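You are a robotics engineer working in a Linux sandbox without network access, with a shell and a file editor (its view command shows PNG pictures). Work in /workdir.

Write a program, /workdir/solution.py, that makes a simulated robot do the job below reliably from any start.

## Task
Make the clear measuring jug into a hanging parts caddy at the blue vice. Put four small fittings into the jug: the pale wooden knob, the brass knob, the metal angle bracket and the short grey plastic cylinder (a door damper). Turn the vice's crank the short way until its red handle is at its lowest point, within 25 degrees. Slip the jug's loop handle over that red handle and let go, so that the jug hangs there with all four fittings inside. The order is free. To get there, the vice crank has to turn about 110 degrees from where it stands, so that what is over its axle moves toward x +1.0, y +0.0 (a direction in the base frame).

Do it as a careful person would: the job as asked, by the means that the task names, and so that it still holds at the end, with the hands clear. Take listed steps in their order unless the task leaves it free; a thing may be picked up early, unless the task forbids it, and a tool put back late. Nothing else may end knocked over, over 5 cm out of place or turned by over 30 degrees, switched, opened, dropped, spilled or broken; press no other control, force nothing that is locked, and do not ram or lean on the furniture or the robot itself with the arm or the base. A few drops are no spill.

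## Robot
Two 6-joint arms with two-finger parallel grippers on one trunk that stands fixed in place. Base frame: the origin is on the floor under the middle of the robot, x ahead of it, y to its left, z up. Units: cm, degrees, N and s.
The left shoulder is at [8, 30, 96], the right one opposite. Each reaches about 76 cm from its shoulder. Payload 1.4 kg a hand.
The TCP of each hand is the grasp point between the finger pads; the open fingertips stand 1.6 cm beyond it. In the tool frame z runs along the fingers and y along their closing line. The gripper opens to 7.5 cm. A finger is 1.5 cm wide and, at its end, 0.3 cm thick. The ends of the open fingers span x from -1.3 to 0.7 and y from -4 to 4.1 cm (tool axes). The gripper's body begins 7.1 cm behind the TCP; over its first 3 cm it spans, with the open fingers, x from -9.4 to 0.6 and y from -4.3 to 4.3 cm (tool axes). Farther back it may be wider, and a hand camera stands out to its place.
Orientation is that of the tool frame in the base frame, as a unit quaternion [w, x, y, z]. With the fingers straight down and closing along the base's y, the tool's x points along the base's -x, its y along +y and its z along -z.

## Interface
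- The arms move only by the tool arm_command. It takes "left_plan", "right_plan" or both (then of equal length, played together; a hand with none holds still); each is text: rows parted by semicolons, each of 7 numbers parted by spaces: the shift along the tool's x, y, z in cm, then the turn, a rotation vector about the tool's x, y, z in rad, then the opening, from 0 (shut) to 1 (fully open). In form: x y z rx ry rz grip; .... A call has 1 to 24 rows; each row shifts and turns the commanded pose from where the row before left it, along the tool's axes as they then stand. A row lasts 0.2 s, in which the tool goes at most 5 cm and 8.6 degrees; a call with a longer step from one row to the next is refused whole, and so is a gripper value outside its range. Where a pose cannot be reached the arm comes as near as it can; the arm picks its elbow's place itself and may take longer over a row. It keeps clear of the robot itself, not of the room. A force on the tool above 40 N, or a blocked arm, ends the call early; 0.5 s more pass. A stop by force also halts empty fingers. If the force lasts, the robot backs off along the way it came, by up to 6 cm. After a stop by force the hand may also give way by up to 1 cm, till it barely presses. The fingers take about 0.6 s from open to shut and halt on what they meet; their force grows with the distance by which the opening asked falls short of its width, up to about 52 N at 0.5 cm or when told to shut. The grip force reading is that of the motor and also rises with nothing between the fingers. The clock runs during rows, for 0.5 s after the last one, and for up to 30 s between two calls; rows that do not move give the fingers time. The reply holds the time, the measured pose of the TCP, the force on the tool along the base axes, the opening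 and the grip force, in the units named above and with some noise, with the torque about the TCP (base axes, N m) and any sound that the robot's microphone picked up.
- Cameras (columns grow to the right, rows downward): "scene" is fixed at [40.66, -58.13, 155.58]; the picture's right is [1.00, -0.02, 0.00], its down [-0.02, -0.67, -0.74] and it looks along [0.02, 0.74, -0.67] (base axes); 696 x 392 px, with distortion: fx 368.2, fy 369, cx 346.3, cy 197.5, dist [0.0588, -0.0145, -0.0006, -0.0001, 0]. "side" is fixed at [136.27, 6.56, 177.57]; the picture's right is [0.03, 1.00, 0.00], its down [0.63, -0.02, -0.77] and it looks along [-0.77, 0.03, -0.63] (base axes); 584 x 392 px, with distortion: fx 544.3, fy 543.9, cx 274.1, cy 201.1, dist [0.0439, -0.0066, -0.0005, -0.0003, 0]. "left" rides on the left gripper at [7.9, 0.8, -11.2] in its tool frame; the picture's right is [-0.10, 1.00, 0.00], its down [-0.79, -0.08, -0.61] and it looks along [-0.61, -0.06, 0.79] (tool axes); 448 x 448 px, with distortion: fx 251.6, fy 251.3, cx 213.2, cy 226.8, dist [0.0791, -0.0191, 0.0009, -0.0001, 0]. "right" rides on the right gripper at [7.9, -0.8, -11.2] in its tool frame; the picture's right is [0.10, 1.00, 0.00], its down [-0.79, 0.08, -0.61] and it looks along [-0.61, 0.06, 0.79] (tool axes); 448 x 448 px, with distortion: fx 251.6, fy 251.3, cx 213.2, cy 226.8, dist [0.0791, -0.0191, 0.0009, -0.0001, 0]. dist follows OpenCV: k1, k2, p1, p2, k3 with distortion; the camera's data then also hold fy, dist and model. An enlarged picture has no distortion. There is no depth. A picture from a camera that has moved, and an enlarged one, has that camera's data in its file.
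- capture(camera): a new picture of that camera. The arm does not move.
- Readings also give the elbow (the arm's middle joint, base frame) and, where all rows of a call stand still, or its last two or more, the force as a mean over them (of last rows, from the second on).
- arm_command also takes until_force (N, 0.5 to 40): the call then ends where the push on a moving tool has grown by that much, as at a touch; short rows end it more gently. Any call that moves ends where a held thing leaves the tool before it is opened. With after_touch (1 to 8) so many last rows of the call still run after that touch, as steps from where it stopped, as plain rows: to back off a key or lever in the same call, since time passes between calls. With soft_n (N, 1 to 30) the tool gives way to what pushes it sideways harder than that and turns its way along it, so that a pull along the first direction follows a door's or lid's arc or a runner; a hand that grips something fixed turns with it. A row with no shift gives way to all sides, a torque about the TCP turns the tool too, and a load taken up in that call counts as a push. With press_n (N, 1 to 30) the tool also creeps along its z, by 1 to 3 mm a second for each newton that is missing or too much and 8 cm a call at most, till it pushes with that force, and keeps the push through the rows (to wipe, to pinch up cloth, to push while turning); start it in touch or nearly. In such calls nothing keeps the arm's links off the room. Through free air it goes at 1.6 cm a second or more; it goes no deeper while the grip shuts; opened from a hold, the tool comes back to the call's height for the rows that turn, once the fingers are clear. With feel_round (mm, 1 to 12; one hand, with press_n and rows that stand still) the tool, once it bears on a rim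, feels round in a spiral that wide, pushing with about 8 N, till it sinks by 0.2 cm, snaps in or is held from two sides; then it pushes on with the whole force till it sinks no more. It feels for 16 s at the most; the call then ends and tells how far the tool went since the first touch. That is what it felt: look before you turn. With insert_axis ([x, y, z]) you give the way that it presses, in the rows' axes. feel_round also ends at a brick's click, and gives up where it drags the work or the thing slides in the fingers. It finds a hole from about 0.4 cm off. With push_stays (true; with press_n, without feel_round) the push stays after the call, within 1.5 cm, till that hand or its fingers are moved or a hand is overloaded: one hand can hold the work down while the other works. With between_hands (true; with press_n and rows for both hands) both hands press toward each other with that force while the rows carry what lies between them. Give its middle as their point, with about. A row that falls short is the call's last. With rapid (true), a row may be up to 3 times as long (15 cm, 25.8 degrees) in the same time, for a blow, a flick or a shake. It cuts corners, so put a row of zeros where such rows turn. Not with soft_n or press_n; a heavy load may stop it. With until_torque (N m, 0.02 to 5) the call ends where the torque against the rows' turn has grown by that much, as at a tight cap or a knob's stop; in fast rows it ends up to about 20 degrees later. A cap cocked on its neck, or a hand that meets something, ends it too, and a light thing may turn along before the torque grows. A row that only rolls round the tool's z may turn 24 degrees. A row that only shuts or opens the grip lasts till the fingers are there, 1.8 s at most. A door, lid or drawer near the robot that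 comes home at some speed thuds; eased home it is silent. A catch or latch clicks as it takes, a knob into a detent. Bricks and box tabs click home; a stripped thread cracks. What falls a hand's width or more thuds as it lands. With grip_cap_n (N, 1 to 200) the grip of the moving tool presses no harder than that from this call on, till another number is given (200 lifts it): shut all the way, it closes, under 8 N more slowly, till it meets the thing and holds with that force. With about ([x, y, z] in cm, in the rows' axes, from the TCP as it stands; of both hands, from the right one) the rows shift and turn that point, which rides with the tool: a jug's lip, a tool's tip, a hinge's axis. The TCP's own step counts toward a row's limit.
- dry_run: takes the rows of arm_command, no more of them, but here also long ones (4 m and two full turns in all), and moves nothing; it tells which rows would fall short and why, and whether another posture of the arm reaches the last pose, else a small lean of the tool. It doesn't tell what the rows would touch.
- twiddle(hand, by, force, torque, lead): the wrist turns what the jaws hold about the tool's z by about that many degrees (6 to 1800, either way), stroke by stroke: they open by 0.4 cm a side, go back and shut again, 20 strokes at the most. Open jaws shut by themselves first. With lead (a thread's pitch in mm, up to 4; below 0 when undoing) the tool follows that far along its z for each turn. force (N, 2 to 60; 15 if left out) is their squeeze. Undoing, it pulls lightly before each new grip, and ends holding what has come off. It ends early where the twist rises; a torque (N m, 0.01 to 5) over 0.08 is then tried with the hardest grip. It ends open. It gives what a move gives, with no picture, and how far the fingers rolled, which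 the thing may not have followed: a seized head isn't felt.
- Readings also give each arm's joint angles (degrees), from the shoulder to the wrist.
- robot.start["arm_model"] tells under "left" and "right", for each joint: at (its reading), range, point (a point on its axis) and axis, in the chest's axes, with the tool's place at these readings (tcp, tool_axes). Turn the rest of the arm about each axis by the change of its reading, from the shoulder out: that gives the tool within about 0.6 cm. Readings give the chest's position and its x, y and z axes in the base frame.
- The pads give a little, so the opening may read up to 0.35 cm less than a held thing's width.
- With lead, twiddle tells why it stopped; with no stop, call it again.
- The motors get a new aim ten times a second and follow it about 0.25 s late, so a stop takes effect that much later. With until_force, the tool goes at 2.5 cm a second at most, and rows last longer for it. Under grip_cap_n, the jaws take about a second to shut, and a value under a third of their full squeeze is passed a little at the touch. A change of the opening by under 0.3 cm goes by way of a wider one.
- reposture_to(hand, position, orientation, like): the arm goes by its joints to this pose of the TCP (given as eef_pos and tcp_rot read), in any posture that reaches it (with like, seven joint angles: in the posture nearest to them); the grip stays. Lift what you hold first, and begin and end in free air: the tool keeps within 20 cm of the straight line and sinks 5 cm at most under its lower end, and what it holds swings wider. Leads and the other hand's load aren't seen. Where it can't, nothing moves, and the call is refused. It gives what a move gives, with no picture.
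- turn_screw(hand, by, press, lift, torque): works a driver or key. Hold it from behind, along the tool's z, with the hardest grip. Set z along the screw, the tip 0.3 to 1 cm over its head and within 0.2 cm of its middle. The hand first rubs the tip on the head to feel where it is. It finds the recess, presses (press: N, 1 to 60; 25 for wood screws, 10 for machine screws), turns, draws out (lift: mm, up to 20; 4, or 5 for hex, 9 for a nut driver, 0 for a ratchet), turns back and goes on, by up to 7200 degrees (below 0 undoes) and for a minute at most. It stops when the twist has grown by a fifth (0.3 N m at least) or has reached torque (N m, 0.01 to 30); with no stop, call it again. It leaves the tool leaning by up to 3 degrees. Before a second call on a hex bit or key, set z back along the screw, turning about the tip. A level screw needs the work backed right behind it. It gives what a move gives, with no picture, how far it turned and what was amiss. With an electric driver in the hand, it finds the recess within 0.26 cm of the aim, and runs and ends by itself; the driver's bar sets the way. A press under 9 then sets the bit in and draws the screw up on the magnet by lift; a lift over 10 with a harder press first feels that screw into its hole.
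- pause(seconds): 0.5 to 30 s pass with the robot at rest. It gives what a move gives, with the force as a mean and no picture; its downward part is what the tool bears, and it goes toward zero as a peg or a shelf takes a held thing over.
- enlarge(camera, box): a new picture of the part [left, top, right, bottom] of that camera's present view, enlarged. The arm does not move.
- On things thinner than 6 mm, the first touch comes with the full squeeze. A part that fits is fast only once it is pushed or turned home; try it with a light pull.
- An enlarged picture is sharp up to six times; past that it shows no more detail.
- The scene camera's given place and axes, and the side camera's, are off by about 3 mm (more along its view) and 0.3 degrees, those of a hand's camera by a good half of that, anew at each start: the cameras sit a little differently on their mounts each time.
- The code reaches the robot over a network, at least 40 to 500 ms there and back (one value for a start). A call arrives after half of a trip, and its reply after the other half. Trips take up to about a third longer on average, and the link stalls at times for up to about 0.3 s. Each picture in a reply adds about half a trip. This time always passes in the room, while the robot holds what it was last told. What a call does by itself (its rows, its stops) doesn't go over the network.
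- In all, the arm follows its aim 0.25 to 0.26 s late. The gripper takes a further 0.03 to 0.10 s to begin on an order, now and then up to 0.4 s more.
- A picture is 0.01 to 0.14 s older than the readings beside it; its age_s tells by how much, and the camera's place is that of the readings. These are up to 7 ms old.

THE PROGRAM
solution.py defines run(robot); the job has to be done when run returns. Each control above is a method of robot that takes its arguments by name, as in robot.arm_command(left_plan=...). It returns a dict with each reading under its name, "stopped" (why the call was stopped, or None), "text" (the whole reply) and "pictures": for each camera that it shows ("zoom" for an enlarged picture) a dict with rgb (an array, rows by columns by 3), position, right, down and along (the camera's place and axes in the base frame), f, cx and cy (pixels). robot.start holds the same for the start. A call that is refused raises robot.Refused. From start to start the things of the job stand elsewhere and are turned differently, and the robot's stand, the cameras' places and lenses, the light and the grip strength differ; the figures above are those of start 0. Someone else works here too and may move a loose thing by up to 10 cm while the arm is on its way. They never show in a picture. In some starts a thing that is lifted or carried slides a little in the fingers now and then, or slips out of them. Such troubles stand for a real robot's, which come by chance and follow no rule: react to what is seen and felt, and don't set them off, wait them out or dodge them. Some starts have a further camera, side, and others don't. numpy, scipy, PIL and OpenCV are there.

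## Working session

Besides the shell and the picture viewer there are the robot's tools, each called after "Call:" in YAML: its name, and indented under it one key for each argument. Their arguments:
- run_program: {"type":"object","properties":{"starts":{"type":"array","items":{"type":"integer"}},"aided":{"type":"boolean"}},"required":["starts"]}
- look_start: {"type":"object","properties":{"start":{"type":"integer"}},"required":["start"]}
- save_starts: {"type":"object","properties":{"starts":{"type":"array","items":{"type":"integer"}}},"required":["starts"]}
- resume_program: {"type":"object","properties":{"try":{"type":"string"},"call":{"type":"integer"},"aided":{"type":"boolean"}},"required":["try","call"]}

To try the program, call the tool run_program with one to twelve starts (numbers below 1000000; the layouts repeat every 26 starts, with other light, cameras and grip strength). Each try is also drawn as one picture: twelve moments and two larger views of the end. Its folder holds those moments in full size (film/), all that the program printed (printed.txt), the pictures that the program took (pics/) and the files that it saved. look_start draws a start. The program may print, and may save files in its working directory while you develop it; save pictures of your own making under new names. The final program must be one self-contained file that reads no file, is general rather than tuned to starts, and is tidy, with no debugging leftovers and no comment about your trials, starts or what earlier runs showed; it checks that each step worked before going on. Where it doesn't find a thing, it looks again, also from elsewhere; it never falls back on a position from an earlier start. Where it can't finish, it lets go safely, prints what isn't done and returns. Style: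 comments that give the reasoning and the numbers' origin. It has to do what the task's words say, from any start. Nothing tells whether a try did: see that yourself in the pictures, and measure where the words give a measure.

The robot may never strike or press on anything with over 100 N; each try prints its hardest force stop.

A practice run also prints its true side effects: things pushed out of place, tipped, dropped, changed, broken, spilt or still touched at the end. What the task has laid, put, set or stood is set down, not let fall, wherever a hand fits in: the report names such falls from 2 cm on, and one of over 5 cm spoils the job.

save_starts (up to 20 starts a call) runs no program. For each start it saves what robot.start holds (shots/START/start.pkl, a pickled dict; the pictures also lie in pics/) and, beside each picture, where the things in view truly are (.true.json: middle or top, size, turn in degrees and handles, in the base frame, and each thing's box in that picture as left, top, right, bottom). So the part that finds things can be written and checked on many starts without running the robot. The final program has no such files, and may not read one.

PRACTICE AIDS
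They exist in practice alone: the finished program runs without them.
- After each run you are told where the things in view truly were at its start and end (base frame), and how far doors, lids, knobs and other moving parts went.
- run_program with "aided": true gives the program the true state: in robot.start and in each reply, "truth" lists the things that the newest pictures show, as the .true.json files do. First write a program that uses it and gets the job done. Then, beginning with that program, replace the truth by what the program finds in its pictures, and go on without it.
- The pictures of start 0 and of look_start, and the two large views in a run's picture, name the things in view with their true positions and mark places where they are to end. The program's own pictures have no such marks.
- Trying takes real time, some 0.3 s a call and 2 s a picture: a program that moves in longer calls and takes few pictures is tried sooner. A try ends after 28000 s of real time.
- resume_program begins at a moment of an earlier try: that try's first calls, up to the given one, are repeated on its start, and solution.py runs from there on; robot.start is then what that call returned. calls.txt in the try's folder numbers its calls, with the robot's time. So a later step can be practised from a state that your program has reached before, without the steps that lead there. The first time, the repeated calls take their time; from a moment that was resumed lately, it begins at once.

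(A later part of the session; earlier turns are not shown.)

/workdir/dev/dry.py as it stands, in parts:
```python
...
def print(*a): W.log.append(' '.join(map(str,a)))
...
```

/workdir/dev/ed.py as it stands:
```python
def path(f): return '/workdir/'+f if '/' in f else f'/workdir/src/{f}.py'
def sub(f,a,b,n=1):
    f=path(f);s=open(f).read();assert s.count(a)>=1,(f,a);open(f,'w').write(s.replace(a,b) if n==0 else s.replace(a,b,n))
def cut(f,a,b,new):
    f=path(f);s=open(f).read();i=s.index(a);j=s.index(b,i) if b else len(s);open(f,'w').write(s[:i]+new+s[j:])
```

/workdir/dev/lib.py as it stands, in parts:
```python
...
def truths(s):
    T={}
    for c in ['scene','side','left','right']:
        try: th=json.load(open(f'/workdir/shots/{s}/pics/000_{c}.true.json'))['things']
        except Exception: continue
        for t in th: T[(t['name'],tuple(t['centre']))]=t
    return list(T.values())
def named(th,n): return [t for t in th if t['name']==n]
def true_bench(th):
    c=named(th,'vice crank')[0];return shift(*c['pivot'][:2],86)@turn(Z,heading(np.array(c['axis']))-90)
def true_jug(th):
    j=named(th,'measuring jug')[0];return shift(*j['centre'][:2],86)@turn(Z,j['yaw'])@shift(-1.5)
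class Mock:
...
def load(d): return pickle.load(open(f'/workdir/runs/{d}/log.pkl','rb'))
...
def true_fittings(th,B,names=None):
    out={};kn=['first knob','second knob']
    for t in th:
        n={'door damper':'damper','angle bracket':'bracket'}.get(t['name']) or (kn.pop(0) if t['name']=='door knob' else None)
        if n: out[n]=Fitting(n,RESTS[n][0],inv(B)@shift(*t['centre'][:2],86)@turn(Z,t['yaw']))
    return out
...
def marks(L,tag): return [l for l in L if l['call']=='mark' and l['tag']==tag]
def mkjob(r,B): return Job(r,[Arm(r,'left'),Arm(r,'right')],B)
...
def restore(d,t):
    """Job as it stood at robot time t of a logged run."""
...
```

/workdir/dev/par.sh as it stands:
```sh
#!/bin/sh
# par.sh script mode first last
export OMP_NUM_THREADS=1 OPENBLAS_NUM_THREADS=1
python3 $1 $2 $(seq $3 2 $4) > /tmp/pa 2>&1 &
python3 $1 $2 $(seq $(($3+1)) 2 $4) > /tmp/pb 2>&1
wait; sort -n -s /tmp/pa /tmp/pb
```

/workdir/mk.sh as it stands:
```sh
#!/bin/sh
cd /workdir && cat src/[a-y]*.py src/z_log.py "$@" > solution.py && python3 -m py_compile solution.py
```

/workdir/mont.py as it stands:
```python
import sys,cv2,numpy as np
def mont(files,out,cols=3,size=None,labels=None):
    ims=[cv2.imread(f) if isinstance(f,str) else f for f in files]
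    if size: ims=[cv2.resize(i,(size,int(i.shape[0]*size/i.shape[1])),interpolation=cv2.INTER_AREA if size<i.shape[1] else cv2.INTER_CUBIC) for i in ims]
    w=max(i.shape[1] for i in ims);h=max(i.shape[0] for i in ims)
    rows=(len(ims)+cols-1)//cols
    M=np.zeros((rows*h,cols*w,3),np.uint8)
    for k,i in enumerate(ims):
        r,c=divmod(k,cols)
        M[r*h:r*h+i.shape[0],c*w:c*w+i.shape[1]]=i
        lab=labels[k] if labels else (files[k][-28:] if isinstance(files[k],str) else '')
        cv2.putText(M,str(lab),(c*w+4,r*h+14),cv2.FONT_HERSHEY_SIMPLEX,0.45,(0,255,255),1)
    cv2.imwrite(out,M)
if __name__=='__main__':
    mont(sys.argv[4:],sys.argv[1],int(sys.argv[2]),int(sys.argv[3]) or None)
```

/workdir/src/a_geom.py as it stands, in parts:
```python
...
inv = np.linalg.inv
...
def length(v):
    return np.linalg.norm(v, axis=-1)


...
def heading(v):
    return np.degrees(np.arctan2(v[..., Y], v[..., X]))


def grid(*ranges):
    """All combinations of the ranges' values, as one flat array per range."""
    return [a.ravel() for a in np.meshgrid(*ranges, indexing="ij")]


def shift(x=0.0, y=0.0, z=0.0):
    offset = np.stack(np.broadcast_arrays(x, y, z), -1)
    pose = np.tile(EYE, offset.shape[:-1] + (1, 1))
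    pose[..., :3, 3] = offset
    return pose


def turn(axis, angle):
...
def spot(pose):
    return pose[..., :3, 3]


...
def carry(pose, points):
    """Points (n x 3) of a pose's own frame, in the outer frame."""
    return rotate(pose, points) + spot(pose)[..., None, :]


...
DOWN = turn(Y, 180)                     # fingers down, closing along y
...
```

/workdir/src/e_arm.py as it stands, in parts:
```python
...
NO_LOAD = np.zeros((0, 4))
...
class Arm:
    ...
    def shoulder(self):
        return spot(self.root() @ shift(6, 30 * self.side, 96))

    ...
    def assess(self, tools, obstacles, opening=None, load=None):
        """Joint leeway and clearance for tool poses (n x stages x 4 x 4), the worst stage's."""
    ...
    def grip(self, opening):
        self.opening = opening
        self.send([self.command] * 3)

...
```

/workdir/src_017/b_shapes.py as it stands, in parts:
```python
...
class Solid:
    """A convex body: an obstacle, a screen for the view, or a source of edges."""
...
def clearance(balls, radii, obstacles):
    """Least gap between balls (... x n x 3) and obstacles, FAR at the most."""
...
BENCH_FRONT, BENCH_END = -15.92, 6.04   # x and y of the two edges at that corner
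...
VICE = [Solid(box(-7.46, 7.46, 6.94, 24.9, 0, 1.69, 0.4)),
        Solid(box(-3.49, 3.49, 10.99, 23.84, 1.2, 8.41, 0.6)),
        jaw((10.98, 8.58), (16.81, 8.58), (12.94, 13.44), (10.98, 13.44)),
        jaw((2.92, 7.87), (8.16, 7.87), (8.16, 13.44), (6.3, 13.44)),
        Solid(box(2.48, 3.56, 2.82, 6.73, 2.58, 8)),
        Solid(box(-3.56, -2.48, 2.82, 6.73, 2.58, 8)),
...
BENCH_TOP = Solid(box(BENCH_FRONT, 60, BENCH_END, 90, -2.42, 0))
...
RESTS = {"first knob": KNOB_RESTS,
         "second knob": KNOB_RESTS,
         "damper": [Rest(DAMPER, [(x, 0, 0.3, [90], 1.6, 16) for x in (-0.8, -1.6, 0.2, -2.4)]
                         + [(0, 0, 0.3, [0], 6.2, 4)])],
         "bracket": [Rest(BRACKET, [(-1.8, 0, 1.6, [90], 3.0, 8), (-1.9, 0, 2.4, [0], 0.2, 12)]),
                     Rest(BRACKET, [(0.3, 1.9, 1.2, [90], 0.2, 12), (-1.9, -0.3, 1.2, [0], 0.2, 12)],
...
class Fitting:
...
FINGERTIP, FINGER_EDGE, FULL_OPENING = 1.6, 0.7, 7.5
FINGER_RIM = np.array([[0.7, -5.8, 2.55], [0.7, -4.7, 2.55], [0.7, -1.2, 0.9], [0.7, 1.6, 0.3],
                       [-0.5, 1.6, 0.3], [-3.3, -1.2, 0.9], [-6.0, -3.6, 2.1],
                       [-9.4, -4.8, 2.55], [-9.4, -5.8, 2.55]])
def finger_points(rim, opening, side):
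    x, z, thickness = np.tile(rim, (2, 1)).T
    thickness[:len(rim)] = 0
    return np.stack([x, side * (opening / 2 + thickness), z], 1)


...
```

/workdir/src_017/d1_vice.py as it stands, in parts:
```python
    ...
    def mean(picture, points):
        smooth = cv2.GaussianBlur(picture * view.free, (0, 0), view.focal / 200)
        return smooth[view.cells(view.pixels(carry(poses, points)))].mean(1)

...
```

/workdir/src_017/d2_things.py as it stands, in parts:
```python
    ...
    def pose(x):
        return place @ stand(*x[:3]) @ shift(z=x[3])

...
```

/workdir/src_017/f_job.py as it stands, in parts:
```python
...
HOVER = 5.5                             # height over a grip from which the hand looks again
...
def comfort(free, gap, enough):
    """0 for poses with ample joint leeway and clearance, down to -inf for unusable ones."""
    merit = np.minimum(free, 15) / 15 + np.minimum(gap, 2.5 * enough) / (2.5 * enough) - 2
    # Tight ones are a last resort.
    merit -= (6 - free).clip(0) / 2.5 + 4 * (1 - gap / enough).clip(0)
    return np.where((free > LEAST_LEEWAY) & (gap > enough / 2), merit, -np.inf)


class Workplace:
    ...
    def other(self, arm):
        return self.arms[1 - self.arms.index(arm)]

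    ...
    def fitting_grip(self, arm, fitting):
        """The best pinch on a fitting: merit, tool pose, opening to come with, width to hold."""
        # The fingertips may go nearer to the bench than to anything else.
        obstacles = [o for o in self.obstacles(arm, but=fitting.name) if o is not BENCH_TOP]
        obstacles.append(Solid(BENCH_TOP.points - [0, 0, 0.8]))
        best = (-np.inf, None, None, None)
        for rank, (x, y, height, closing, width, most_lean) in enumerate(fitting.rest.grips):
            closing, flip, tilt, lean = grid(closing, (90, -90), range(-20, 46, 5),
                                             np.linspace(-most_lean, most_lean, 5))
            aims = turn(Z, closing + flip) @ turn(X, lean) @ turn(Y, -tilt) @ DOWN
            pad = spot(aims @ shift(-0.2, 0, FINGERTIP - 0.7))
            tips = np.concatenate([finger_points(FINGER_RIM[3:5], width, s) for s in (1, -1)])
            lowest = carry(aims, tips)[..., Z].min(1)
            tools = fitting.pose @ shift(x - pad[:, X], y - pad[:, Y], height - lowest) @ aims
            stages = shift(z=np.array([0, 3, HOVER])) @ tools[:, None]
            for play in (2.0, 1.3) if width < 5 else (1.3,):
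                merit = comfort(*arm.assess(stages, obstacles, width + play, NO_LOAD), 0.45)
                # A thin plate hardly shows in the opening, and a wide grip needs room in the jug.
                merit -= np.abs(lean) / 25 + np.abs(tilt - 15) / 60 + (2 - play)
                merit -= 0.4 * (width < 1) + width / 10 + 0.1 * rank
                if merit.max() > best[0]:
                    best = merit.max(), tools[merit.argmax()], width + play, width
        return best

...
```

Call:
run_program:
  starts: [67,93,72,73,74,75,76,77,78,79,80,82]
  aided: true

```text
start 67: the program ran to its end; ended at 399 s after 214 calls; force stops 0; side effects: none; picture: runs/018_start67/film.png
truly, at the start (base frame, cm): door knob middle [48.5, 0.1, 87.3], turned 14.0 degrees; measuring jug middle [55.1, 35.9, 93.2], turned 59.0 degrees; angle bracket middle [47.9, 8.1, 88.0], turned 131.0 degrees; door damper middle [55.6, 15.1, 86.7], turned 3.0 degrees; door knob middle [53.3, 19.8, 87.3], turned 130.0 degrees; vice crank middle [62.4, -15.1, 91.7], turned to 70.0 degrees (shut -900.0, open 1350.0); vice jaw middle [61.0, -6.1, 95.4], slid to 0.16 (shut -2.0, open 3.0)
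truly, at the end (base frame, cm): door knob middle [61.2, -19.0, 71.2], turned 146.0 degrees; measuring jug middle [60.6, -16.6, 77.4], turned -7.0 degrees; angle bracket middle [63.9, -14.5, 73.5], turned 147.0 degrees; door damper middle [62.5, 15.2, 86.7], turned 2.0 degrees; door knob middle [62.6, -16.9, 71.3], turned 117.0 degrees; vice crank middle [61.1, -15.1, 89.7], turned to 174.9 degrees (shut -900.0, open 1350.0)
truly, parts that move: vice crank turns from -900 (shut) to 1350 (open) degrees: 70 at the start, 70 to 174.9 on the way, 174.9 at the end; vice jaw slides from -20 (shut) to 30 (open) mm: 1.6 at the start, 1.6 to 3.9 on the way, 3.9 at the end; handle drawer slides from 0 (shut) to 400 (open) mm: 0 at the start, 0 to 0 on the way, 0 at the end; borer switch slides from 0 (shut) to 14 (open) mm: 0 at the start, 0 to 0 on the way, 0 at the end
194 Trouble: the fingers do not hold the damper
202 Trouble: no grip fits the damper
215 Trouble: no grip fits the damper
221 Trouble: no grip fits the damper
224 Trouble: no grip fits the damper
233 Trouble: no grip fits the damper
245 Trouble: no grip fits the damper
260 Trouble: no grip fits the damper
276 Trouble: no grip fits the damper
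288 Trouble: no grip fits the damper
399 Not done: the damper is not in the jug.

start 93: the program ran to its end; ended at 347 s after 176 calls; force stops 0; side effects: none; picture: runs/018_start93/film.png
truly, at the start (base frame, cm): door knob middle [48.5, 0.1, 87.3], turned 14.0 degrees; measuring jug middle [55.1, 35.9, 93.2], turned 59.0 degrees; angle bracket middle [47.9, 8.1, 88.0], turned 131.0 degrees; door damper middle [55.6, 15.1, 86.7], turned 3.0 degrees; door knob middle [53.3, 19.8, 87.3], turned 130.0 degrees; vice crank middle [62.4, -15.1, 91.7], turned to 70.0 degrees (shut -900.0, open 1350.0); vice jaw middle [61.0, -6.1, 95.4], slid to 0.16 (shut -2.0, open 3.0)
truly, at the end (base frame, cm): door knob middle [63.1, -15.2, 72.0], turned 32.0 degrees; measuring jug middle [60.0, -17.2, 77.4], turned -10.0 degrees; angle bracket middle [64.1, -17.1, 74.5], turned 169.0 degrees; door damper middle [62.7, -17.2, 71.6], turned 140.0 degrees; door knob middle [61.4, -18.9, 70.6], turned 101.0 degrees; vice crank middle [60.9, -15.1, 89.7], turned to 182.0 degrees (shut -900.0, open 1350.0)
truly, parts that move: vice crank turns from -900 (shut) to 1350 (open) degrees: 70 at the start, 70 to 182 on the way, 182 at the end; vice jaw slides from -20 (shut) to 30 (open) mm: 1.6 at the start, 1.6 to 4 on the way, 4 at the end; handle drawer slides from 0 (shut) to 400 (open) mm: 0 at the start, 0 to 0 on the way, 0 at the end; borer switch slides from 0 (shut) to 14 (open) mm: 0 at the start, 0 to 0 on the way, 0 at the end; edging drawer slides from 0 (shut) to 400 (open) mm: 0 at the start, 0 to 0 on the way, 0 at the end
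347 Done.

start 72: the program ran to its end; ended at 387 s after 186 calls; force stops 0; side effects: none; picture: runs/018_start72/film.png
truly, at the start (base frame, cm): door knob middle [50.7, 10.8, 87.3], turned 165.0 degrees; measuring jug middle [62.9, 43.3, 93.2], turned 11.0 degrees; angle bracket middle [48.4, 18.9, 88.0], turned -125.0 degrees; door damper middle [51.6, 23.9, 86.7], turned -180.0 degrees; door knob middle [57.1, 30.7, 87.3], turned -117.0 degrees; vice crank middle [62.4, -5.1, 91.7], turned to 70.0 degrees (shut -900.0, open 1350.0); vice jaw middle [61.0, 3.9, 95.4], slid to 0.16 (shut -2.0, open 3.0)
truly, at the end (base frame, cm): door knob middle [62.1, -9.4, 72.4], turned -123.0 degrees; measuring jug middle [61.3, -7.0, 77.4], turned 1.0 degrees; angle bracket middle [63.3, -9.0, 72.1], turned -179.0 degrees; door damper middle [64.1, -7.9, 71.7], turned 75.0 degrees; door knob middle [62.9, -4.9, 70.5], turned -16.0 degrees; vice crank middle [61.2, -5.1, 89.7], turned to 171.0 degrees (shut -900.0, open 1350.0)
truly, parts that move: vice crank turns from -900 (shut) to 1350 (open) degrees: 70 at the start, 70 to 171.3 on the way, 171 at the end; vice jaw slides from -20 (shut) to 30 (open) mm: 1.6 at the start, 1.6 to 3.8 on the way, 3.8 at the end; handle drawer slides from 0 (shut) to 400 (open) mm: 0 at the start, 0 to 0 on the way, 0 at the end; borer switch slides from 0 (shut) to 14 (open) mm: 0 at the start, 0 to 0 on the way, 0 at the end; edging drawer slides from 0 (shut) to 400 (open) mm: 0 at the start, 0 to 0 on the way, 0 at the end
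387 Done.

start 73: the program ran to its end; ended at 533 s after 273 calls; force stops 0; side effects: none; picture: runs/018_start73/film.png
truly, at the start (base frame, cm): door knob middle [50.2, 10.6, 87.3], turned -179.0 degrees; measuring jug middle [61.1, 40.3, 93.2], turned -153.0 degrees; angle bracket middle [49.6, 15.3, 88.0], turned 5.0 degrees; door damper middle [52.5, 22.2, 86.7], turned -91.0 degrees; door knob middle [57.2, 27.3, 87.3], turned 60.0 degrees; vice crank middle [62.4, -5.1, 91.7], turned to 70.0 degrees (shut -900.0, open 1350.0); vice jaw middle [61.0, 3.9, 95.4], slid to 0.16 (shut -2.0, open 3.0)
truly, at the end (base frame, cm): door knob middle [63.1, -5.6, 72.1], turned 29.0 degrees; measuring jug middle [60.5, -6.4, 77.4], turned -1.0 degrees; angle bracket middle [61.3, -6.9, 71.1], turned 106.0 degrees; door damper middle [62.0, -5.4, 70.5], turned -92.0 degrees; door knob middle [63.7, -9.4, 72.9], turned -121.0 degrees; vice crank middle [61.1, -5.1, 89.7], turned to 175.3 degrees (shut -900.0, open 1350.0)
truly, parts that move: vice crank turns from -900 (shut) to 1350 (open) degrees: 70 at the start, 70 to 176.4 on the way, 175.3 at the end; vice jaw slides from -20 (shut) to 30 (open) mm: 1.6 at the start, 1.6 to 3.9 on the way, 3.9 at the end; handle drawer slides from 0 (shut) to 400 (open) mm: 0 at the start, 0 to 0 on the way, 0 at the end; borer switch slides from 0 (shut) to 14 (open) mm: 0 at the start, 0 to 0 on the way, 0 at the end; edging drawer slides from 0 (shut) to 400 (open) mm: 0 at the start, 0 to 0 on the way, 0 at the end
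348 Trouble: the jug cannot be hung as it sits in the fingers
533 Done.

start 74: the program ran to its end; ended at 437 s after 210 calls; force stops 0; side effects: none; picture: runs/018_start74/film.png
truly, at the start (base frame, cm): door knob middle [49.8, 9.2, 87.3], turned 65.0 degrees; measuring jug middle [60.3, 38.1, 93.2], turned -85.0 degrees; angle bracket middle [49.0, 14.7, 88.0], turned 90.0 degrees; door damper middle [52.0, 23.9, 86.7], turned -110.0 degrees; door knob middle [48.2, 31.8, 87.3], turned 54.0 degrees; vice crank middle [62.4, -5.1, 91.7], turned to 70.0 degrees (shut -900.0, open 1350.0); vice jaw middle [61.0, 3.9, 95.4], slid to 0.16 (shut -2.0, open 3.0)
truly, at the end (base frame, cm): door knob middle [64.0, -4.4, 73.1], turned 78.0 degrees; measuring jug middle [60.9, -6.8, 77.4], turned -3.0 degrees; angle bracket middle [62.0, -6.6, 71.3], turned -10.0 degrees; door damper middle [62.8, -5.7, 70.6], turned -103.0 degrees; door knob middle [63.0, -8.8, 71.4], turned 169.0 degrees; vice crank middle [61.1, -5.1, 89.7], turned to 174.3 degrees (shut -900.0, open 1350.0)
truly, parts that move: vice crank turns from -900 (shut) to 1350 (open) degrees: 70 at the start, 70 to 174.6 on the way, 174.3 at the end; vice jaw slides from -20 (shut) to 30 (open) mm: 1.6 at the start, 1.6 to 3.9 on the way, 3.9 at the end; handle drawer slides from 0 (shut) to 400 (open) mm: 0 at the start, 0 to 0 on the way, 0 at the end; borer switch slides from 0 (shut) to 14 (open) mm: 0 at the start, 0 to 0 on the way, 0 at the end
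161 Trouble: the bracket is not where it was
437 Done.

start 75: the program ran to its end; ended at 384 s after 189 calls; force stops 0; side effects: none; picture: runs/018_start75/film.png
truly, at the start (base frame, cm): door knob middle [50.4, 6.6, 87.3], turned 165.0 degrees; measuring jug middle [54.9, 40.8, 93.2], turned 149.0 degrees; angle bracket middle [48.3, 15.4, 88.0], turned 73.0 degrees; door damper middle [48.9, 20.7, 86.7], turned -180.0 degrees; door knob middle [48.5, 25.5, 87.3], turned 90.0 degrees; vice crank middle [62.4, -5.1, 91.7], turned to 70.0 degrees (shut -900.0, open 1350.0); vice jaw middle [61.0, 3.9, 95.4], slid to 0.16 (shut -2.0, open 3.0)
truly, at the end (base frame, cm): door knob middle [63.7, -4.4, 71.9], turned 137.0 degrees; measuring jug middle [61.0, -6.7, 77.4], turned -1.0 degrees; angle bracket middle [63.1, -5.0, 71.7], turned -61.0 degrees; door damper middle [64.1, -6.6, 71.6], turned 128.0 degrees; door knob middle [63.3, -8.7, 71.2], turned 83.0 degrees; vice crank middle [61.2, -5.1, 89.7], turned to 173.7 degrees (shut -900.0, open 1350.0)
truly, parts that move: vice crank turns from -900 (shut) to 1350 (open) degrees: 70 at the start, 70 to 174 on the way, 173.7 at the end; vice jaw slides from -20 (shut) to 30 (open) mm: 1.6 at the start, 1.6 to 3.9 on the way, 3.9 at the end; handle drawer slides from 0 (shut) to 400 (open) mm: 0 at the start, 0 to 0 on the way, 0 at the end; borer switch slides from 0 (shut) to 14 (open) mm: 0 at the start, 0 to 0 on the way, 0 at the end
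384 Done.

start 76: the program ran to its end; ended at 364 s after 184 calls; force stops 0; side effects: none; picture: runs/018_start76/film.png
truly, at the start (base frame, cm): door knob middle [43.4, 1.3, 87.3], turned 153.0 degrees; measuring jug middle [60.7, 29.9, 93.2], turned 57.0 degrees; angle bracket middle [46.2, 9.0, 88.0], turned -110.0 degrees; door damper middle [45.0, 14.8, 86.7], turned -174.0 degrees; door knob middle [45.7, 31.4, 87.3], turned -157.0 degrees; vice crank middle [57.4, -10.1, 91.7], turned to 70.0 degrees (shut -900.0, open 1350.0); vice jaw middle [56.0, -1.1, 95.4], slid to 0.16 (shut -2.0, open 3.0)
truly, at the end (base frame, cm): door knob middle [58.3, -8.5, 72.9], turned 170.0 degrees; measuring jug middle [54.9, -11.9, 77.4], turned -1.0 degrees; angle bracket middle [58.3, -10.7, 73.7], turned 105.0 degrees; door damper middle [56.5, -11.0, 70.3], turned 80.0 degrees; door knob middle [57.3, -14.6, 71.7], turned 176.0 degrees; vice crank middle [56.0, -10.1, 89.7], turned to 179.7 degrees (shut -900.0, open 1350.0)
truly, parts that move: vice crank turns from -900 (shut) to 1350 (open) degrees: 70 at the start, 70 to 179.9 on the way, 179.7 at the end; vice jaw slides from -20 (shut) to 30 (open) mm: 1.6 at the start, 1.6 to 4 on the way, 4 at the end; handle drawer slides from 0 (shut) to 400 (open) mm: 0 at the start, 0 to 0 on the way, 0 at the end; borer switch slides from 0 (shut) to 14 (open) mm: 0 at the start, 0 to 0 on the way, 0 at the end
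364 Done.

start 77: the program ran to its end; ended at 369 s after 186 calls; force stops 0; side effects: none; picture: runs/018_start77/film.png
truly, at the start (base frame, cm): door knob middle [50.1, 7.0, 87.3], turned 17.0 degrees; measuring jug middle [66.5, 29.1, 93.2], turned -10.0 degrees; angle bracket middle [49.0, 15.3, 88.0], turned 90.0 degrees; door damper middle [47.3, 20.4, 86.7], turned -168.0 degrees; door knob middle [48.5, 25.3, 87.3], turned 90.0 degrees; vice crank middle [62.4, -5.1, 91.7], turned to 70.0 degrees (shut -900.0, open 1350.0); vice jaw middle [61.0, 3.9, 95.4], slid to 0.16 (shut -2.0, open 3.0)
truly, at the end (base frame, cm): door knob middle [63.1, -4.5, 71.2], turned 63.0 degrees; measuring jug middle [60.7, -6.7, 77.4], turned -8.0 degrees; angle bracket middle [61.9, -7.4, 71.6], turned -40.0 degrees; door damper middle [63.4, -6.7, 71.4], turned 178.0 degrees; door knob middle [62.4, -8.6, 71.2], turned -74.0 degrees; vice crank middle [61.1, -5.1, 89.7], turned to 177.3 degrees (shut -900.0, open 1350.0)
truly, parts that move: vice crank turns from -900 (shut) to 1350 (open) degrees: 70 at the start, 70 to 177.4 on the way, 177.3 at the end; vice jaw slides from -20 (shut) to 30 (open) mm: 1.6 at the start, 1.6 to 3.9 on the way, 3.9 at the end; handle drawer slides from 0 (shut) to 400 (open) mm: 0 at the start, 0 to 0 on the way, 0 at the end; borer switch slides from 0 (shut) to 14 (open) mm: 0 at the start, 0 to 0 on the way, 0 at the end
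369 Done.

start 78: the program ran to its end; ended at 365 s after 194 calls; force stops 0; side effects: none; picture: runs/018_start78/film.png
truly, at the start (base frame, cm): door knob middle [43.5, 0.8, 87.3], turned -16.0 degrees; measuring jug middle [55.4, 37.0, 93.2], turned -50.0 degrees; angle bracket middle [45.1, 9.2, 88.0], turned -166.0 degrees; door damper middle [43.9, 14.6, 86.7], turned -180.0 degrees; door knob middle [42.7, 18.6, 87.3], turned 93.0 degrees; vice crank middle [57.4, -10.1, 91.7], turned to 70.0 degrees (shut -900.0, open 1350.0); vice jaw middle [56.0, -1.1, 95.4], slid to 0.16 (shut -2.0, open 3.0)
truly, at the end (base frame, cm): door knob middle [58.9, -14.8, 72.6], turned -121.0 degrees; measuring jug middle [55.9, -11.6, 77.4], turned -9.0 degrees; angle bracket middle [55.5, -11.8, 72.2], turned 29.0 degrees; door damper middle [57.6, -11.9, 70.2], turned -94.0 degrees; door knob middle [59.7, -12.2, 73.1], turned -98.0 degrees; vice crank middle [56.2, -10.1, 89.7], turned to 172.8 degrees (shut -900.0, open 1350.0)
truly, parts that move: vice crank turns from -900 (shut) to 1350 (open) degrees: 70 at the start, 70 to 173.5 on the way, 172.8 at the end; vice jaw slides from -20 (shut) to 30 (open) mm: 1.6 at the start, 1.6 to 3.9 on the way, 3.8 at the end; handle drawer slides from 0 (shut) to 400 (open) mm: 0 at the start, 0 to 0 on the way, 0 at the end; borer switch slides from 0 (shut) to 14 (open) mm: 0 at the start, 0 to 0 on the way, 0 at the end
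124 Trouble: the fingers do not hold the second knob
365 Done.

start 79: the program ran to its end; ended at 451 s after 194 calls; force stops 0; side effects: none; picture: runs/018_start79/film.png
truly, at the start (base frame, cm): door knob middle [50.5, 6.3, 87.3], turned -99.0 degrees; measuring jug middle [59.7, 48.4, 93.2], turned 75.0 degrees; angle bracket middle [49.8, 15.4, 88.0], turned 122.0 degrees; door damper middle [48.9, 19.9, 86.7], turned -180.0 degrees; door knob middle [61.4, 27.0, 87.3], turned -66.0 degrees; vice crank middle [62.4, -5.1, 91.7], turned to 70.0 degrees (shut -900.0, open 1350.0); vice jaw middle [61.0, 3.9, 95.4], slid to 0.16 (shut -2.0, open 3.0)
truly, at the end (base frame, cm): door knob middle [61.1, -7.7, 70.7], turned -62.0 degrees; measuring jug middle [60.5, -7.2, 77.4], turned 0.0 degrees; angle bracket middle [62.1, -8.2, 71.2], turned 101.0 degrees; door damper middle [63.0, -6.6, 71.1], turned 97.0 degrees; door knob middle [64.3, -5.5, 73.3], turned -110.0 degrees; vice crank middle [61.1, -5.1, 89.7], turned to 174.4 degrees (shut -900.0, open 1350.0)
truly, parts that move: vice crank turns from -900 (shut) to 1350 (open) degrees: 70 at the start, 70 to 174.4 on the way, 174.4 at the end; vice jaw slides from -20 (shut) to 30 (open) mm: 1.6 at the start, 1.6 to 3.9 on the way, 3.9 at the end; handle drawer slides from 0 (shut) to 400 (open) mm: 0 at the start, 0 to 0 on the way, 0 at the end; borer switch slides from 0 (shut) to 14 (open) mm: 0 at the start, 0 to 0 on the way, 0 at the end; edging drawer slides from 0 (shut) to 400 (open) mm: 0 at the start, 0 to 0 on the way, 0 at the end
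235 Trouble: the bracket is not where it was
451 Done.

start 80: the program ran to its end; ended at 406 s after 192 calls; force stops 0; side effects: none; picture: runs/018_start80/film.png
truly, at the start (base frame, cm): door knob middle [47.8, 7.0, 87.3], turned 4.0 degrees; measuring jug middle [60.1, 40.2, 93.2], turned 26.0 degrees; angle bracket middle [47.9, 14.6, 88.0], turned -43.0 degrees; door damper middle [48.3, 24.7, 86.7], turned -118.0 degrees; door knob middle [56.1, 25.8, 87.3], turned 170.0 degrees; vice crank middle [62.4, -5.1, 91.7], turned to 70.0 degrees (shut -900.0, open 1350.0); vice jaw middle [61.0, 3.9, 95.4], slid to 0.16 (shut -2.0, open 3.0)
truly, at the end (base frame, cm): door knob middle [62.2, -7.7, 70.7], turned 124.0 degrees; measuring jug middle [60.3, -6.6, 77.4], turned -3.0 degrees; angle bracket middle [61.3, -5.1, 72.4], turned 146.0 degrees; door damper middle [64.0, -4.0, 72.4], turned 164.0 degrees; door knob middle [63.3, -9.0, 72.0], turned -10.0 degrees; vice crank middle [61.0, -5.1, 89.7], turned to 179.9 degrees (shut -900.0, open 1350.0)
truly, parts that move: vice crank turns from -900 (shut) to 1350 (open) degrees: 70 at the start, 70 to 180.5 on the way, 179.9 at the end; vice jaw slides from -20 (shut) to 30 (open) mm: 1.6 at the start, 1.6 to 4 on the way, 4 at the end; handle drawer slides from 0 (shut) to 400 (open) mm: 0 at the start, 0 to 0 on the way, 0 at the end; borer switch slides from 0 (shut) to 14 (open) mm: 0 at the start, 0 to 0 on the way, 0 at the end; edging drawer slides from 0 (shut) to 400 (open) mm: 0 at the start, 0 to 0 on the way, 0 at the end
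406 Done.

start 82: the program ran to its end; ended at 361 s after 176 calls; force stops 0; side effects: none; picture: runs/018_start82/film.png
truly, at the start (base frame, cm): door knob middle [41.8, 39.7, 87.3], turned -34.0 degrees; measuring jug middle [44.8, 71.2, 93.2], turned 22.0 degrees; angle bracket middle [39.0, 55.5, 88.0], turned -4.0 degrees; door damper middle [38.4, 47.4, 86.7], turned -112.0 degrees; door knob middle [48.5, 58.3, 87.3], turned 76.0 degrees; vice crank middle [52.4, 24.9, 91.7], turned to 70.0 degrees (shut -900.0, open 1350.0); vice jaw middle [51.0, 33.9, 95.4], slid to 0.16 (shut -2.0, open 3.0)
truly, at the end (base frame, cm): door knob middle [50.6, 24.3, 70.6], turned -130.0 degrees; measuring jug middle [49.8, 23.2, 77.4], turned 3.0 degrees; angle bracket middle [51.7, 25.6, 72.5], turned 107.0 degrees; door damper middle [53.7, 21.9, 72.6], turned -110.0 degrees; door knob middle [51.5, 21.8, 70.7], turned 115.0 degrees; vice crank middle [50.9, 24.9, 89.7], turned to 184.0 degrees (shut -900.0, open 1350.0); vice jaw middle [51.0, 34.2, 95.4], slid to 0.41 (shut -2.0, open 3.0)
truly, parts that move: vice crank turns from -900 (shut) to 1350 (open) degrees: 70 at the start, 70 to 184.1 on the way, 184 at the end; vice jaw slides from -20 (shut) to 30 (open) mm: 1.6 at the start, 1.6 to 4.1 on the way, 4.1 at the end; handle drawer slides from 0 (shut) to 400 (open) mm: 0 at the start, 0 to 0 on the way, 0 at the end; borer switch slides from 0 (shut) to 14 (open) mm: 0 at the start, 0 to 0 on the way, 0 at the end; edging drawer slides from 0 (shut) to 400 (open) mm: 0 at the start, 0 to 0 on the way, 0 at the end
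181 Trouble: the second knob is not where it was
360 Done.
```

```bash
cd /workdir && sed -n 1,200p runs/018_start67/trace.txt | awk '$1>=140 && $1<=300'
```

```text
141 PUT IN first knob
147  look l q 0.79 True moved 0.04 0.05 eye [-20.  28.  16.]
147 close fit 0.83 [0.03 0.  ]
157 took left 2.91 mass 0.08
167  look l q -1 False moved 0.03 0.18 eye [-19.  43.  24.]
167 relocate_jug 0.90 [0.16 0.06] err [-0.1  0.2  0.   0.   0.   0.4]
175 PUT IN bracket
182  look l q 0.77 True moved 0.15 0.20 eye [-22.  27.  10.]
182 close fit 0.92 [-0.1 -0. ]
194 Trouble: the fingers do not hold the damper
198  look l q 0.79 True moved 0.06 0.09 eye [-29.  31.  30.]
198 fittings
202  look l q 0.79 True moved 0.02 0.05 eye [-16.  22.  32.]
202 fittings dam0 0.98 [ 1.6 27. ]
202 Trouble: no grip fits the damper
207  look l q 0.79 True moved 0.06 0.14 eye [-31.  24.  29.]
207 fittings
215  look l q 0.87 True moved 0.04 0.02 eye [-15.  40.  34.]
215 fittings dam0 0.87 [ 1.5 27. ]
215 Trouble: no grip fits the damper
221  look l q 0.78 True moved 0.01 0.10 eye [-30.  26.  27.]
221 fittings dam0 0.98 [ 1.5 27. ]
221 Trouble: no grip fits the damper
224  look l q 0.79 True moved 0.10 0.21 eye [-29.  25.  27.]
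224 fittings dam0 0.97 [ 1.5 27. ]
224 Trouble: no grip fits the damper
229  look l q 0.83 True moved 0.01 0.06 eye [-22.  24.  26.]
229 fittings
233  look l q 0.80 True moved 0.03 0.16 eye [-28.  34.  28.]
233 fittings dam0 0.98 [ 1.6 27. ]
233 Trouble: no grip fits the damper
237  look l q 0.79 True moved 0.02 0.01 eye [-28.  31.  27.]
237 fittings
245  look l q 0.91 True moved 0.04 0.02 eye [-17.  46.  28.]
245 fittings dam0 0.83 [ 1.5 27.1]
245 Trouble: no grip fits the damper
252  look l q 0.76 True moved 0.03 0.01 eye [-24.  33.  26.]
252 fittings
260  look l q 0.95 True moved 0.01 0.02 eye [-16.  46.  28.]
260 fittings dam0 0.86 [ 1.5 27. ]
260 Trouble: no grip fits the damper
267  look l q 0.77 True moved 0.01 0.12 eye [-27.  33.  29.]
267 fittings
276  look l q 0.83 True moved 0.04 0.13 eye [-23.  16.  30.]
276 fittings dam0 0.93 [ 1.5 27.1]
276 Trouble: no grip fits the damper
280  look l q 0.77 True moved 0.04 0.07 eye [-20.  17.  33.]
280 fittings
288  look l q 0.83 True moved 0.03 0.11 eye [-25.  32.  27.]
288 fittings dam0 0.97 [ 1.4 27. ]
288 Trouble: no grip fits the damper
288 plan left -130 50 None
297  look l q -1 False moved 0.01 0.11 eye [-20.  44.  22.]
297 relocate_jug 0.87 [0.16 0.11] err [0.  0.1 0.  0.  0.  0.5]
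```

View /workdir/runs/018_start67/film.png

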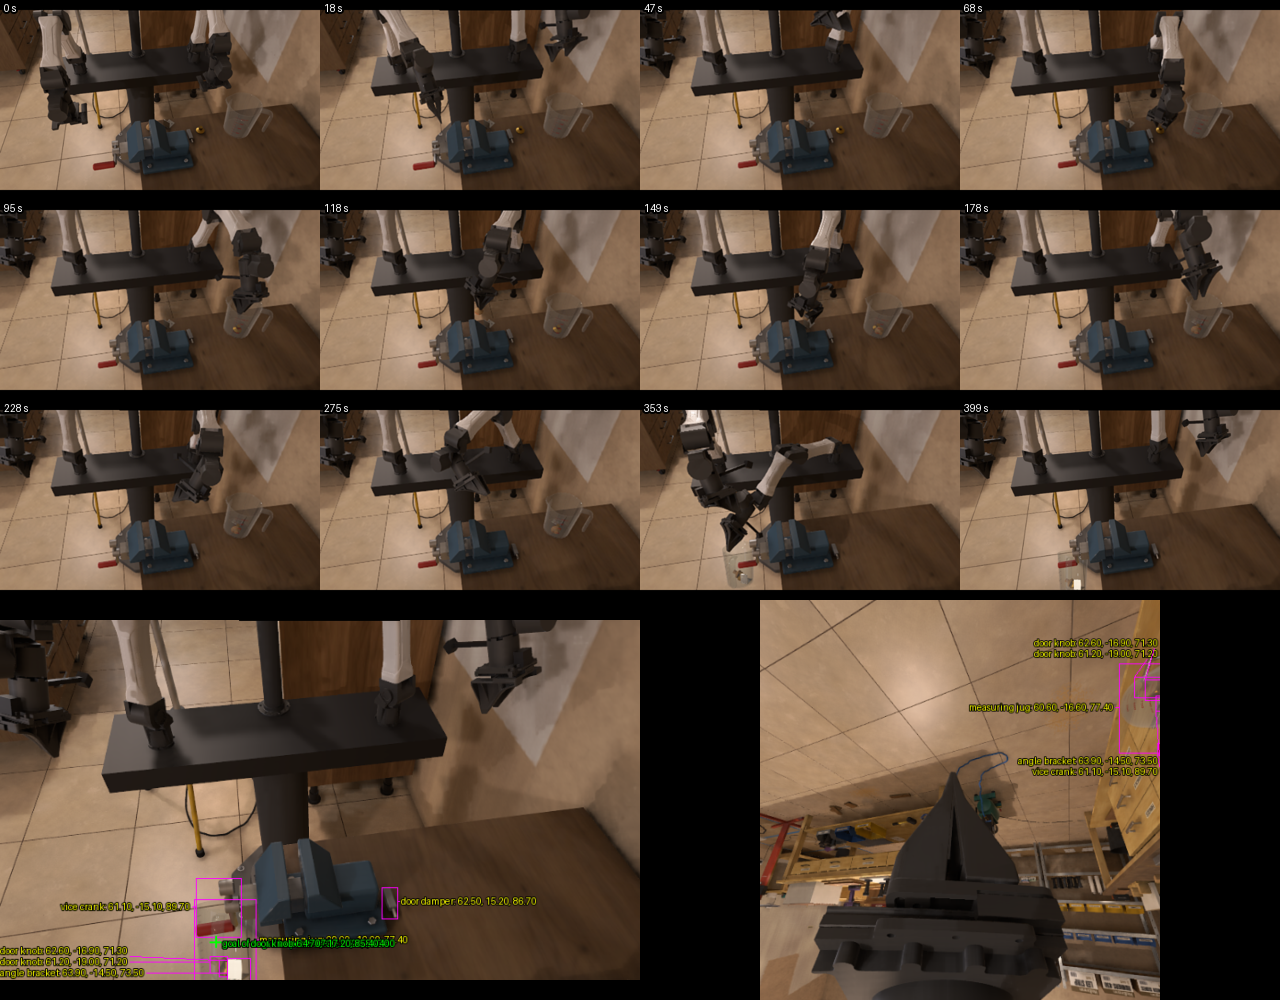

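```bash
cd /workdir && cat > /tmp/q.py <<'E'
exec(open('/workdir/dev/lib.py').read())
# every jump of a thing that lay on the bench and was not near a hand
for d in sorted(glob.glob('/workdir/runs/01[0-8]_start*')):
    try: L=load(os.path.basename(d))
    except Exception as e: continue
    last={};B=None
    for l in L:
        if l['call']=='mark': continue
        th=l['r'].get('truth') or []
        if B is None and named(th,'vice crank'): B=true_bench(th)
        for t in th:
            if t['name'] not in('door knob','door damper','angle bracket','measuring jug'): continue
            c=np.array(t['centre']);z0={'door knob':87.3,'door damper':86.7,'angle bracket':88,'measuring jug':93.2}[t['name']]
            if abs(c[2]-z0)>.12: continue
            last.setdefault(t['name'],[])
            old=[o for o in last[t['name']] if length(o[0]-c)<1.5]
            if not old:
                if len(last[t['name']])>=(2 if t['name']=='door knob' else 1):
                    o=min(last[t['name']],key=lambda o:length(o[0]-c))
                    if length(o[0]-c)<11: print(os.path.basename(d),l['r'].get('t'),t['name'],carry(inv(B),o[0][None])[0,:2],carry(inv(B),c[None])[0,:2],round(length(o[0]-c),1),o[1],t['yaw'])
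                last[t['name']].append((c,t['yaw']))
E
python3 /tmp/q.py | grep -v jug
```

```text
012_start16 279.3 angle bracket [-7.85 37.83] [-8.34 31.54] 6.3 8.0 22.0
012_start16 305.7 angle bracket [-8.34 31.54] [-6.58 32.6 ] 2.1 22.0 22.0
012_start2 172.2 door knob [-13.2   9.2] [-13.   14.2] 5.0 4.0 4.0
013_start1 188.6 angle bracket [-11.2  17.6] [-10.8  14.6] 3.0 122.0 119.0
013_start15 88.0 door knob [-7.7 32. ] [-3.7 35.2] 5.1 130.0 113.0
013_start15 88.8 door knob [-3.7 35.2] [-0.7 36.4] 3.2 113.0 112.0
013_start18 278.0 angle bracket [-5.5 29.6] [-8.8 36.4] 7.6 -72.0 96.0
014_start33 286.7 angle bracket [-4.7 42.3] [-10.5  46.3] 7.0 -165.0 -76.0
014_start37 63.3 angle bracket [-12.   17.7] [-11.6  14.7] 3.0 90.0 90.0
015_start41 280.4 angle bracket [-7.6 43.3] [-7.  45.9] 2.7 -152.0 -178.0
015_start44 265.7 angle bracket [-5.5 29.6] [-6.9 32.3] 3.0 -72.0 55.0
015_start48 187.2 angle bracket [-12.   16.9] [-11.   10.5] 6.5 90.0 91.0
016_start50 127.6 door knob [-12.6   8.5] [-10.8  10.9] 3.0 153.0 150.0
016_start51 71.5 door knob [-12.5  27.5] [-7.  33.6] 8.2 90.0 83.0
016_start68 298.8 angle bracket [-10.39  39.67] [-7.64 41.01] 3.1 175.0 141.0
016_start68 309.8 angle bracket [-10.39  39.67] [-10.68  32.74] 6.9 175.0 136.0
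017_start61 67.2 door knob [-7.1 29. ] [-2.5 31.4] 5.2 66.0 72.0
017_start67 462.9 angle bracket [-5.1 46.8] [-6.5 44.5] 2.7 -127.0 -174.0
017_start70 128.2 door damper [-13.7  23.4] [-11.7  21.1] 3.0 -159.0 -157.0
017_start71 189.3 door knob [-10.    8.4] [-12.5  14.4] 6.5 -52.0 -46.0
018_start67 184.5 door damper [-5.4 27.3] [ 1.5 27.4] 6.9 3.0 2.0
018_start74 160.4 angle bracket [-12.   16.9] [-13.4  11.6] 5.5 90.0 87.0
018_start78 118.2 door knob [-12.5   8. ] [-10.8  10.5] 3.0 -16.0 -14.0
```

```bash
cd /workdir && cat > /tmp/q2.py <<'E'
exec(open('/workdir/dev/lib.py').read())
L=load('018_start67')
for l in L:
    if l['call']!='mark' and 178<l['r'].get('t',0)<203:
        print(l['call'],l['r']['t'],l['r'].get('left_eef_pos'),l['r'].get('left_opening'),[t['centre'] for t in named(l['r'].get('truth') or [],'door damper')])
J=restore('018_start67',203);arm=J.arms[0]
f=Fitting('damper',RESTS['damper'][0],marks(L,'locate_fittings')[-1]['result']['damper'])
print(spot(f.pose),heading(f.pose[:3,0]))
obstacles=[o for o in J.obstacles(arm) if o is not BENCH_TOP]+[Solid(BENCH_TOP.points-[0,0,.8])]
for (x,y,height,closing,width,most) in f.rest.grips:
    closing,flip,tilt,lean=grid(closing,(90,-90),range(-20,46,5),np.linspace(-most,most,5))
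    aims=turn(Z,closing+flip)@turn(X,lean)@turn(Y,-tilt)@DOWN
    pad=spot(aims@shift(-.2,0,FINGERTIP-.7));tips=np.concatenate([finger_points(FINGER_RIM[3:5],width,s) for s in (1,-1)])
    lowest=carry(aims,tips)[...,Z].min(1)
    tools=f.pose@shift(x-pad[:,X],y-pad[:,Y],height-lowest)@aims
    free,gap=arm.assess(shift(z=np.array([0,3,HOVER]))@tools[:,None],obstacles,width+1.3,NO_LOAD)
    i=gap.argmax();print(x,gap[i],free[i],flip[i],tilt[i],lean[i],(free>2.5).sum())
E
python3 /tmp/q2.py
```

```text
arm_command 179.3 [57.02, 21.72, 102.28] 2.91 [[55.6, 15.1, 86.7]]
arm_command 181.1 [53.23, 15.35, 93.26] 2.91 [[55.6, 15.1, 86.7]]
arm_command 181.8 [53.21, 15.33, 93.22] 2.91 [[55.6, 15.1, 86.7]]
arm_command 184.5 [53.2, 15.23, 90.12] 2.91 [[62.5, 15.2, 86.7]]
arm_command 186.3 [53.18, 15.27, 87.57] 2.91 [[62.5, 15.2, 86.7]]
arm_command 187.4 [53.37, 15.2, 87.51] 2.91 [[62.5, 15.2, 86.7]]
arm_command 188.8 [53.41, 15.12, 87.59] 0.0 [[62.5, 15.2, 86.7]]
arm_command 190.6 [53.29, 15.27, 90.24] 0.0 [[62.5, 15.2, 86.7]]
arm_command 192.3 [53.3, 15.28, 90.23] 2.91 [[62.5, 15.2, 86.7]]
arm_command 194.1 [53.27, 15.22, 93.25] 2.91 [[62.5, 15.2, 86.7]]
arm_command 196.7 [42.94, 16.65, 107.54] 2.91 [[62.5, 15.2, 86.7]]
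arm_command 197.5 [42.91, 16.64, 107.59] 2.91 [[62.5, 15.2, 86.7]]
arm_command 201.6 [51.94, 17.73, 108.52] 2.91 [[62.5, 15.2, 86.7]]
arm_command 202.4 [51.93, 17.72, 108.53] 2.91 [[62.5, 15.2, 86.7]]
[ 1.41 26.99  0.  ] 2.0500423648841894
-0.8 0.07562446594238281 14.384055285735851 -90 30 -16.0 14
-1.6 0.07260704040527344 42.16393036889578 -90 40 -8.0 16
0.2 0.1055450439453125 25.308546669502984 -90 35 -16.0 13
-2.4 0.09916877746582031 18.900704566464707 -90 30 -8.0 19
0 -5.0 -99.0 90 -20 -4.0 0
```

```bash
cd /workdir && cat > dev/t_grips.py <<'E'
"""Share of displaced fittings without a grip. usage: t_grips.py - layouts..."""
exec(open('/workdir/dev/lib.py').read())
def cases(k,n=6):
    rng=np.random.default_rng(k);th=truths(k%26);B=true_bench(th);J=mkjob(Mock(k%26),B);J.crank=180
    jug=inv(B)@true_jug(th);fits=true_fittings(th,B);J.jug=shift(z=-500)
    o=J.other(J.filler);o.as_obstacles=lambda:[]
    for name,f in fits.items():
        m=0
        while m<n:
            a=rng.uniform(0,6.3);d=rng.uniform(3,9);P=shift(d*np.cos(a),d*np.sin(a))@f.pose@turn(Z,rng.uniform(-12,12));b=f.rest.balls
            c=clearance(carry(P,b[:,:3]),b[:,3],VICE)
            if P[0,3]>BENCH_FRONT+2 and P[1,3]>BENCH_END+2 and c>.4 and length(spot(P)-spot(jug))>8:
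                m+=1;yield J,Fitting(name,f.rest,P),c
if __name__=='__main__':
  for k in map(int,sys.argv[2:]):
    bad=0;n=0;t=time.time()
    for J,f,c in cases(k):
        r=J.fitting_grip(J.filler,f);n+=1
        if r[0]==-np.inf: bad+=1;print(k,'NONE',f.name,spot(f.pose)[:2].round(1),round(heading(f.pose[:3,0])),'clear %.1f'%c,'reach %.0f'%length(spot(f.pose)-J.filler.shoulder()))
    print(k,'sum',bad,n,'%.2f s each'%((time.time()-t)/n),flush=True)
E
dev/par.sh dev/t_grips.py - 0 25 > /tmp/g0; grep NONE /tmp/g0 | sort -k3,3 -k4; grep sum /tmp/g0 | awk '{a+=$3;b+=$4;t+=$5}END{print a,b,t/NR}'
```

```text
15 NONE damper [-1.5 26.4] -1 clear 0.8 reach 57
6 NONE damper [-2.8 26.4] -174 clear 0.8 reach 50
24 NONE damper [-3.3 26.5] -165 clear 0.5 reach 49
16 NONE damper [-5.1 26.4] -178 clear 0.8 reach 64
16 NONE damper [-7.7 26. ] -172 clear 0.7 reach 61
5 624 0.178846
```

```bash
cd /workdir && cat > /tmp/e.py <<'E'
exec(open('/workdir/dev/ed.py').read())
sub('f_job','''        best = (-np.inf, None, None, None)
''','''        # As a last resort a finger may graze the vice's foot, whose rounded edge guides it down.
        foot = VICE[0].points
        grazed = Solid(foot - np.sign(foot - foot.mean(0)) * [0.45, 0.45, 0])
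        tight = [grazed if o is VICE[0] else o for o in obstacles]
        best = (-np.inf, None, None, None)
''')
sub('f_job','''            for play in (2.0, 1.3) if width < 5 else (1.3,):
                merit = comfort(*arm.assess(stages, obstacles, width + play, NO_LOAD), 0.45)
                # A thin plate hardly shows in the opening, and a wide grip needs room in the jug.
                merit -= np.abs(lean) / 25 + np.abs(tilt - 15) / 60 + (2 - play)
                merit -= 0.4 * (width < 1) + width / 10 + 0.1 * rank
                if merit.max() > best[0]:
                    best = merit.max(), tools[merit.argmax()], width + play, width
''','''            for play, things, risk in ((2.0, obstacles, 0), (1.3, obstacles, 0.7), (0.9, tight, 3.5)):
                merit = comfort(*arm.assess(stages, things, width + play, NO_LOAD), 0.45)
                merit -= np.abs(lean) / 25 + np.abs(tilt - 15) / 60 + risk
                # A thin plate hardly shows in the opening, and a wide grip needs room in the jug.
                merit -= 0.4 * (width < 1) + width / 10 + 0.1 * rank
                if merit.max() > best[0] and width + play <= FULL_OPENING:
                    best = merit.max(), tools[merit.argmax()], width + play, width
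''')
sub('dev/t_grips.py',"        if r[0]==-np.inf: bad+=1;print(k,'NONE',","        if r[0]==-np.inf or r[2]-r[3]<1: bad+=r[0]==-np.inf;print(k,'NONE' if r[2] is None else 'TIGHT %.1f'%r[0],")
sub('dev/t_grips.py','n=6','n=20')
E
python3 /tmp/e.py; dev/par.sh dev/t_grips.py - 0 25 > /tmp/g0; grep -v sum /tmp/g0 | sort -k2,2 -k4; grep sum /tmp/g0 | awk '{a+=$3;b+=$4;t+=$5}END{print a,b,t/NR}'
```

```text
13 NONE damper [-5.4 25.5] -163 clear 0.7 reach 49
15 TIGHT -7.4 bracket [-11.   12.8] 138 clear 1.2 reach 54
15 TIGHT -6.8 damper [ 0.4 26.5] 1 clear 0.8 reach 58
11 TIGHT -5.0 damper [-2.7 26.7] 176 clear 0.8 reach 55
12 TIGHT -4.8 damper [-4.9 26.7] 168 clear 0.4 reach 51
13 TIGHT -4.7 damper [-5.5 26.6] -176 clear 1.1 reach 50
1 2080 0.269231
```

```bash
cd /workdir && ./mk.sh && awk 'length>110' solution.py | head -3; grep -n -B8 -A3 "Trouble" runs/018_start73/trace.txt | cut -c1-170
```

```text
    rot=turn(Z,heading(h))@turn(Y,-(math.degrees(math.asin(h[2]/length(h)))-5.3)) if j['tilt']>2 else turn(Z,j['yaw'])
        before=[pack(x) for x in a if isinstance(x,View)] or [pack(x) for x in (a[0] if isinstance(a[0],list) else [])]
    R.mark('look',arm=self.name,camera=v.camera,errors=self.errors.copy(),quality=self.quality,width=self.width(),tool=self.tool())
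56-341 crank 176.13 q 0.55 [-0.16 -0.29 -0.18] 176.40
57-341 track_jug 3 0.47 [-0.  -0.9 -0.3  0.7 -0.2 -8.3] err [-0.  -1.1 -0.   5.3  0.2 -5.5]
58-347 brought 0.53 mass 0.32 [-0.81  0.31 -0.47  0.58  0.83 -0.79]
59-348  look r q 0.79 True moved 0.07 0.09 eye [-22.  -7.  24.]
60-348 crank 176.53 q 0.75 [-0.14  0.02  0.14] 176.40
61-348 crank 176.33 q 0.84 [-0.02 -0.02 -0.01] 176.40
62-348 crank 176.19 q 0.54 [-0.16 -0.29 -0.19] 176.40
63-348 track_jug 3 0.47 [ 0.2 -0.2  0.1  0.1  0.3 -4.1] err [ -0.1  -1.2   0.1  -6.2   0.  -10.9]
64:348 Trouble: the jug cannot be hung as it sits in the fingers
65-377 brought 0.53 mass 0.25 [ 0.08 -0.14 -0.57 -0.79 -0.15  0.1 ]
66-388 set down [-10.06  34.48   0.  ]
67-392  look l q 0.87 True moved 0.08 0.04 eye [-30.  42.  46.]
```

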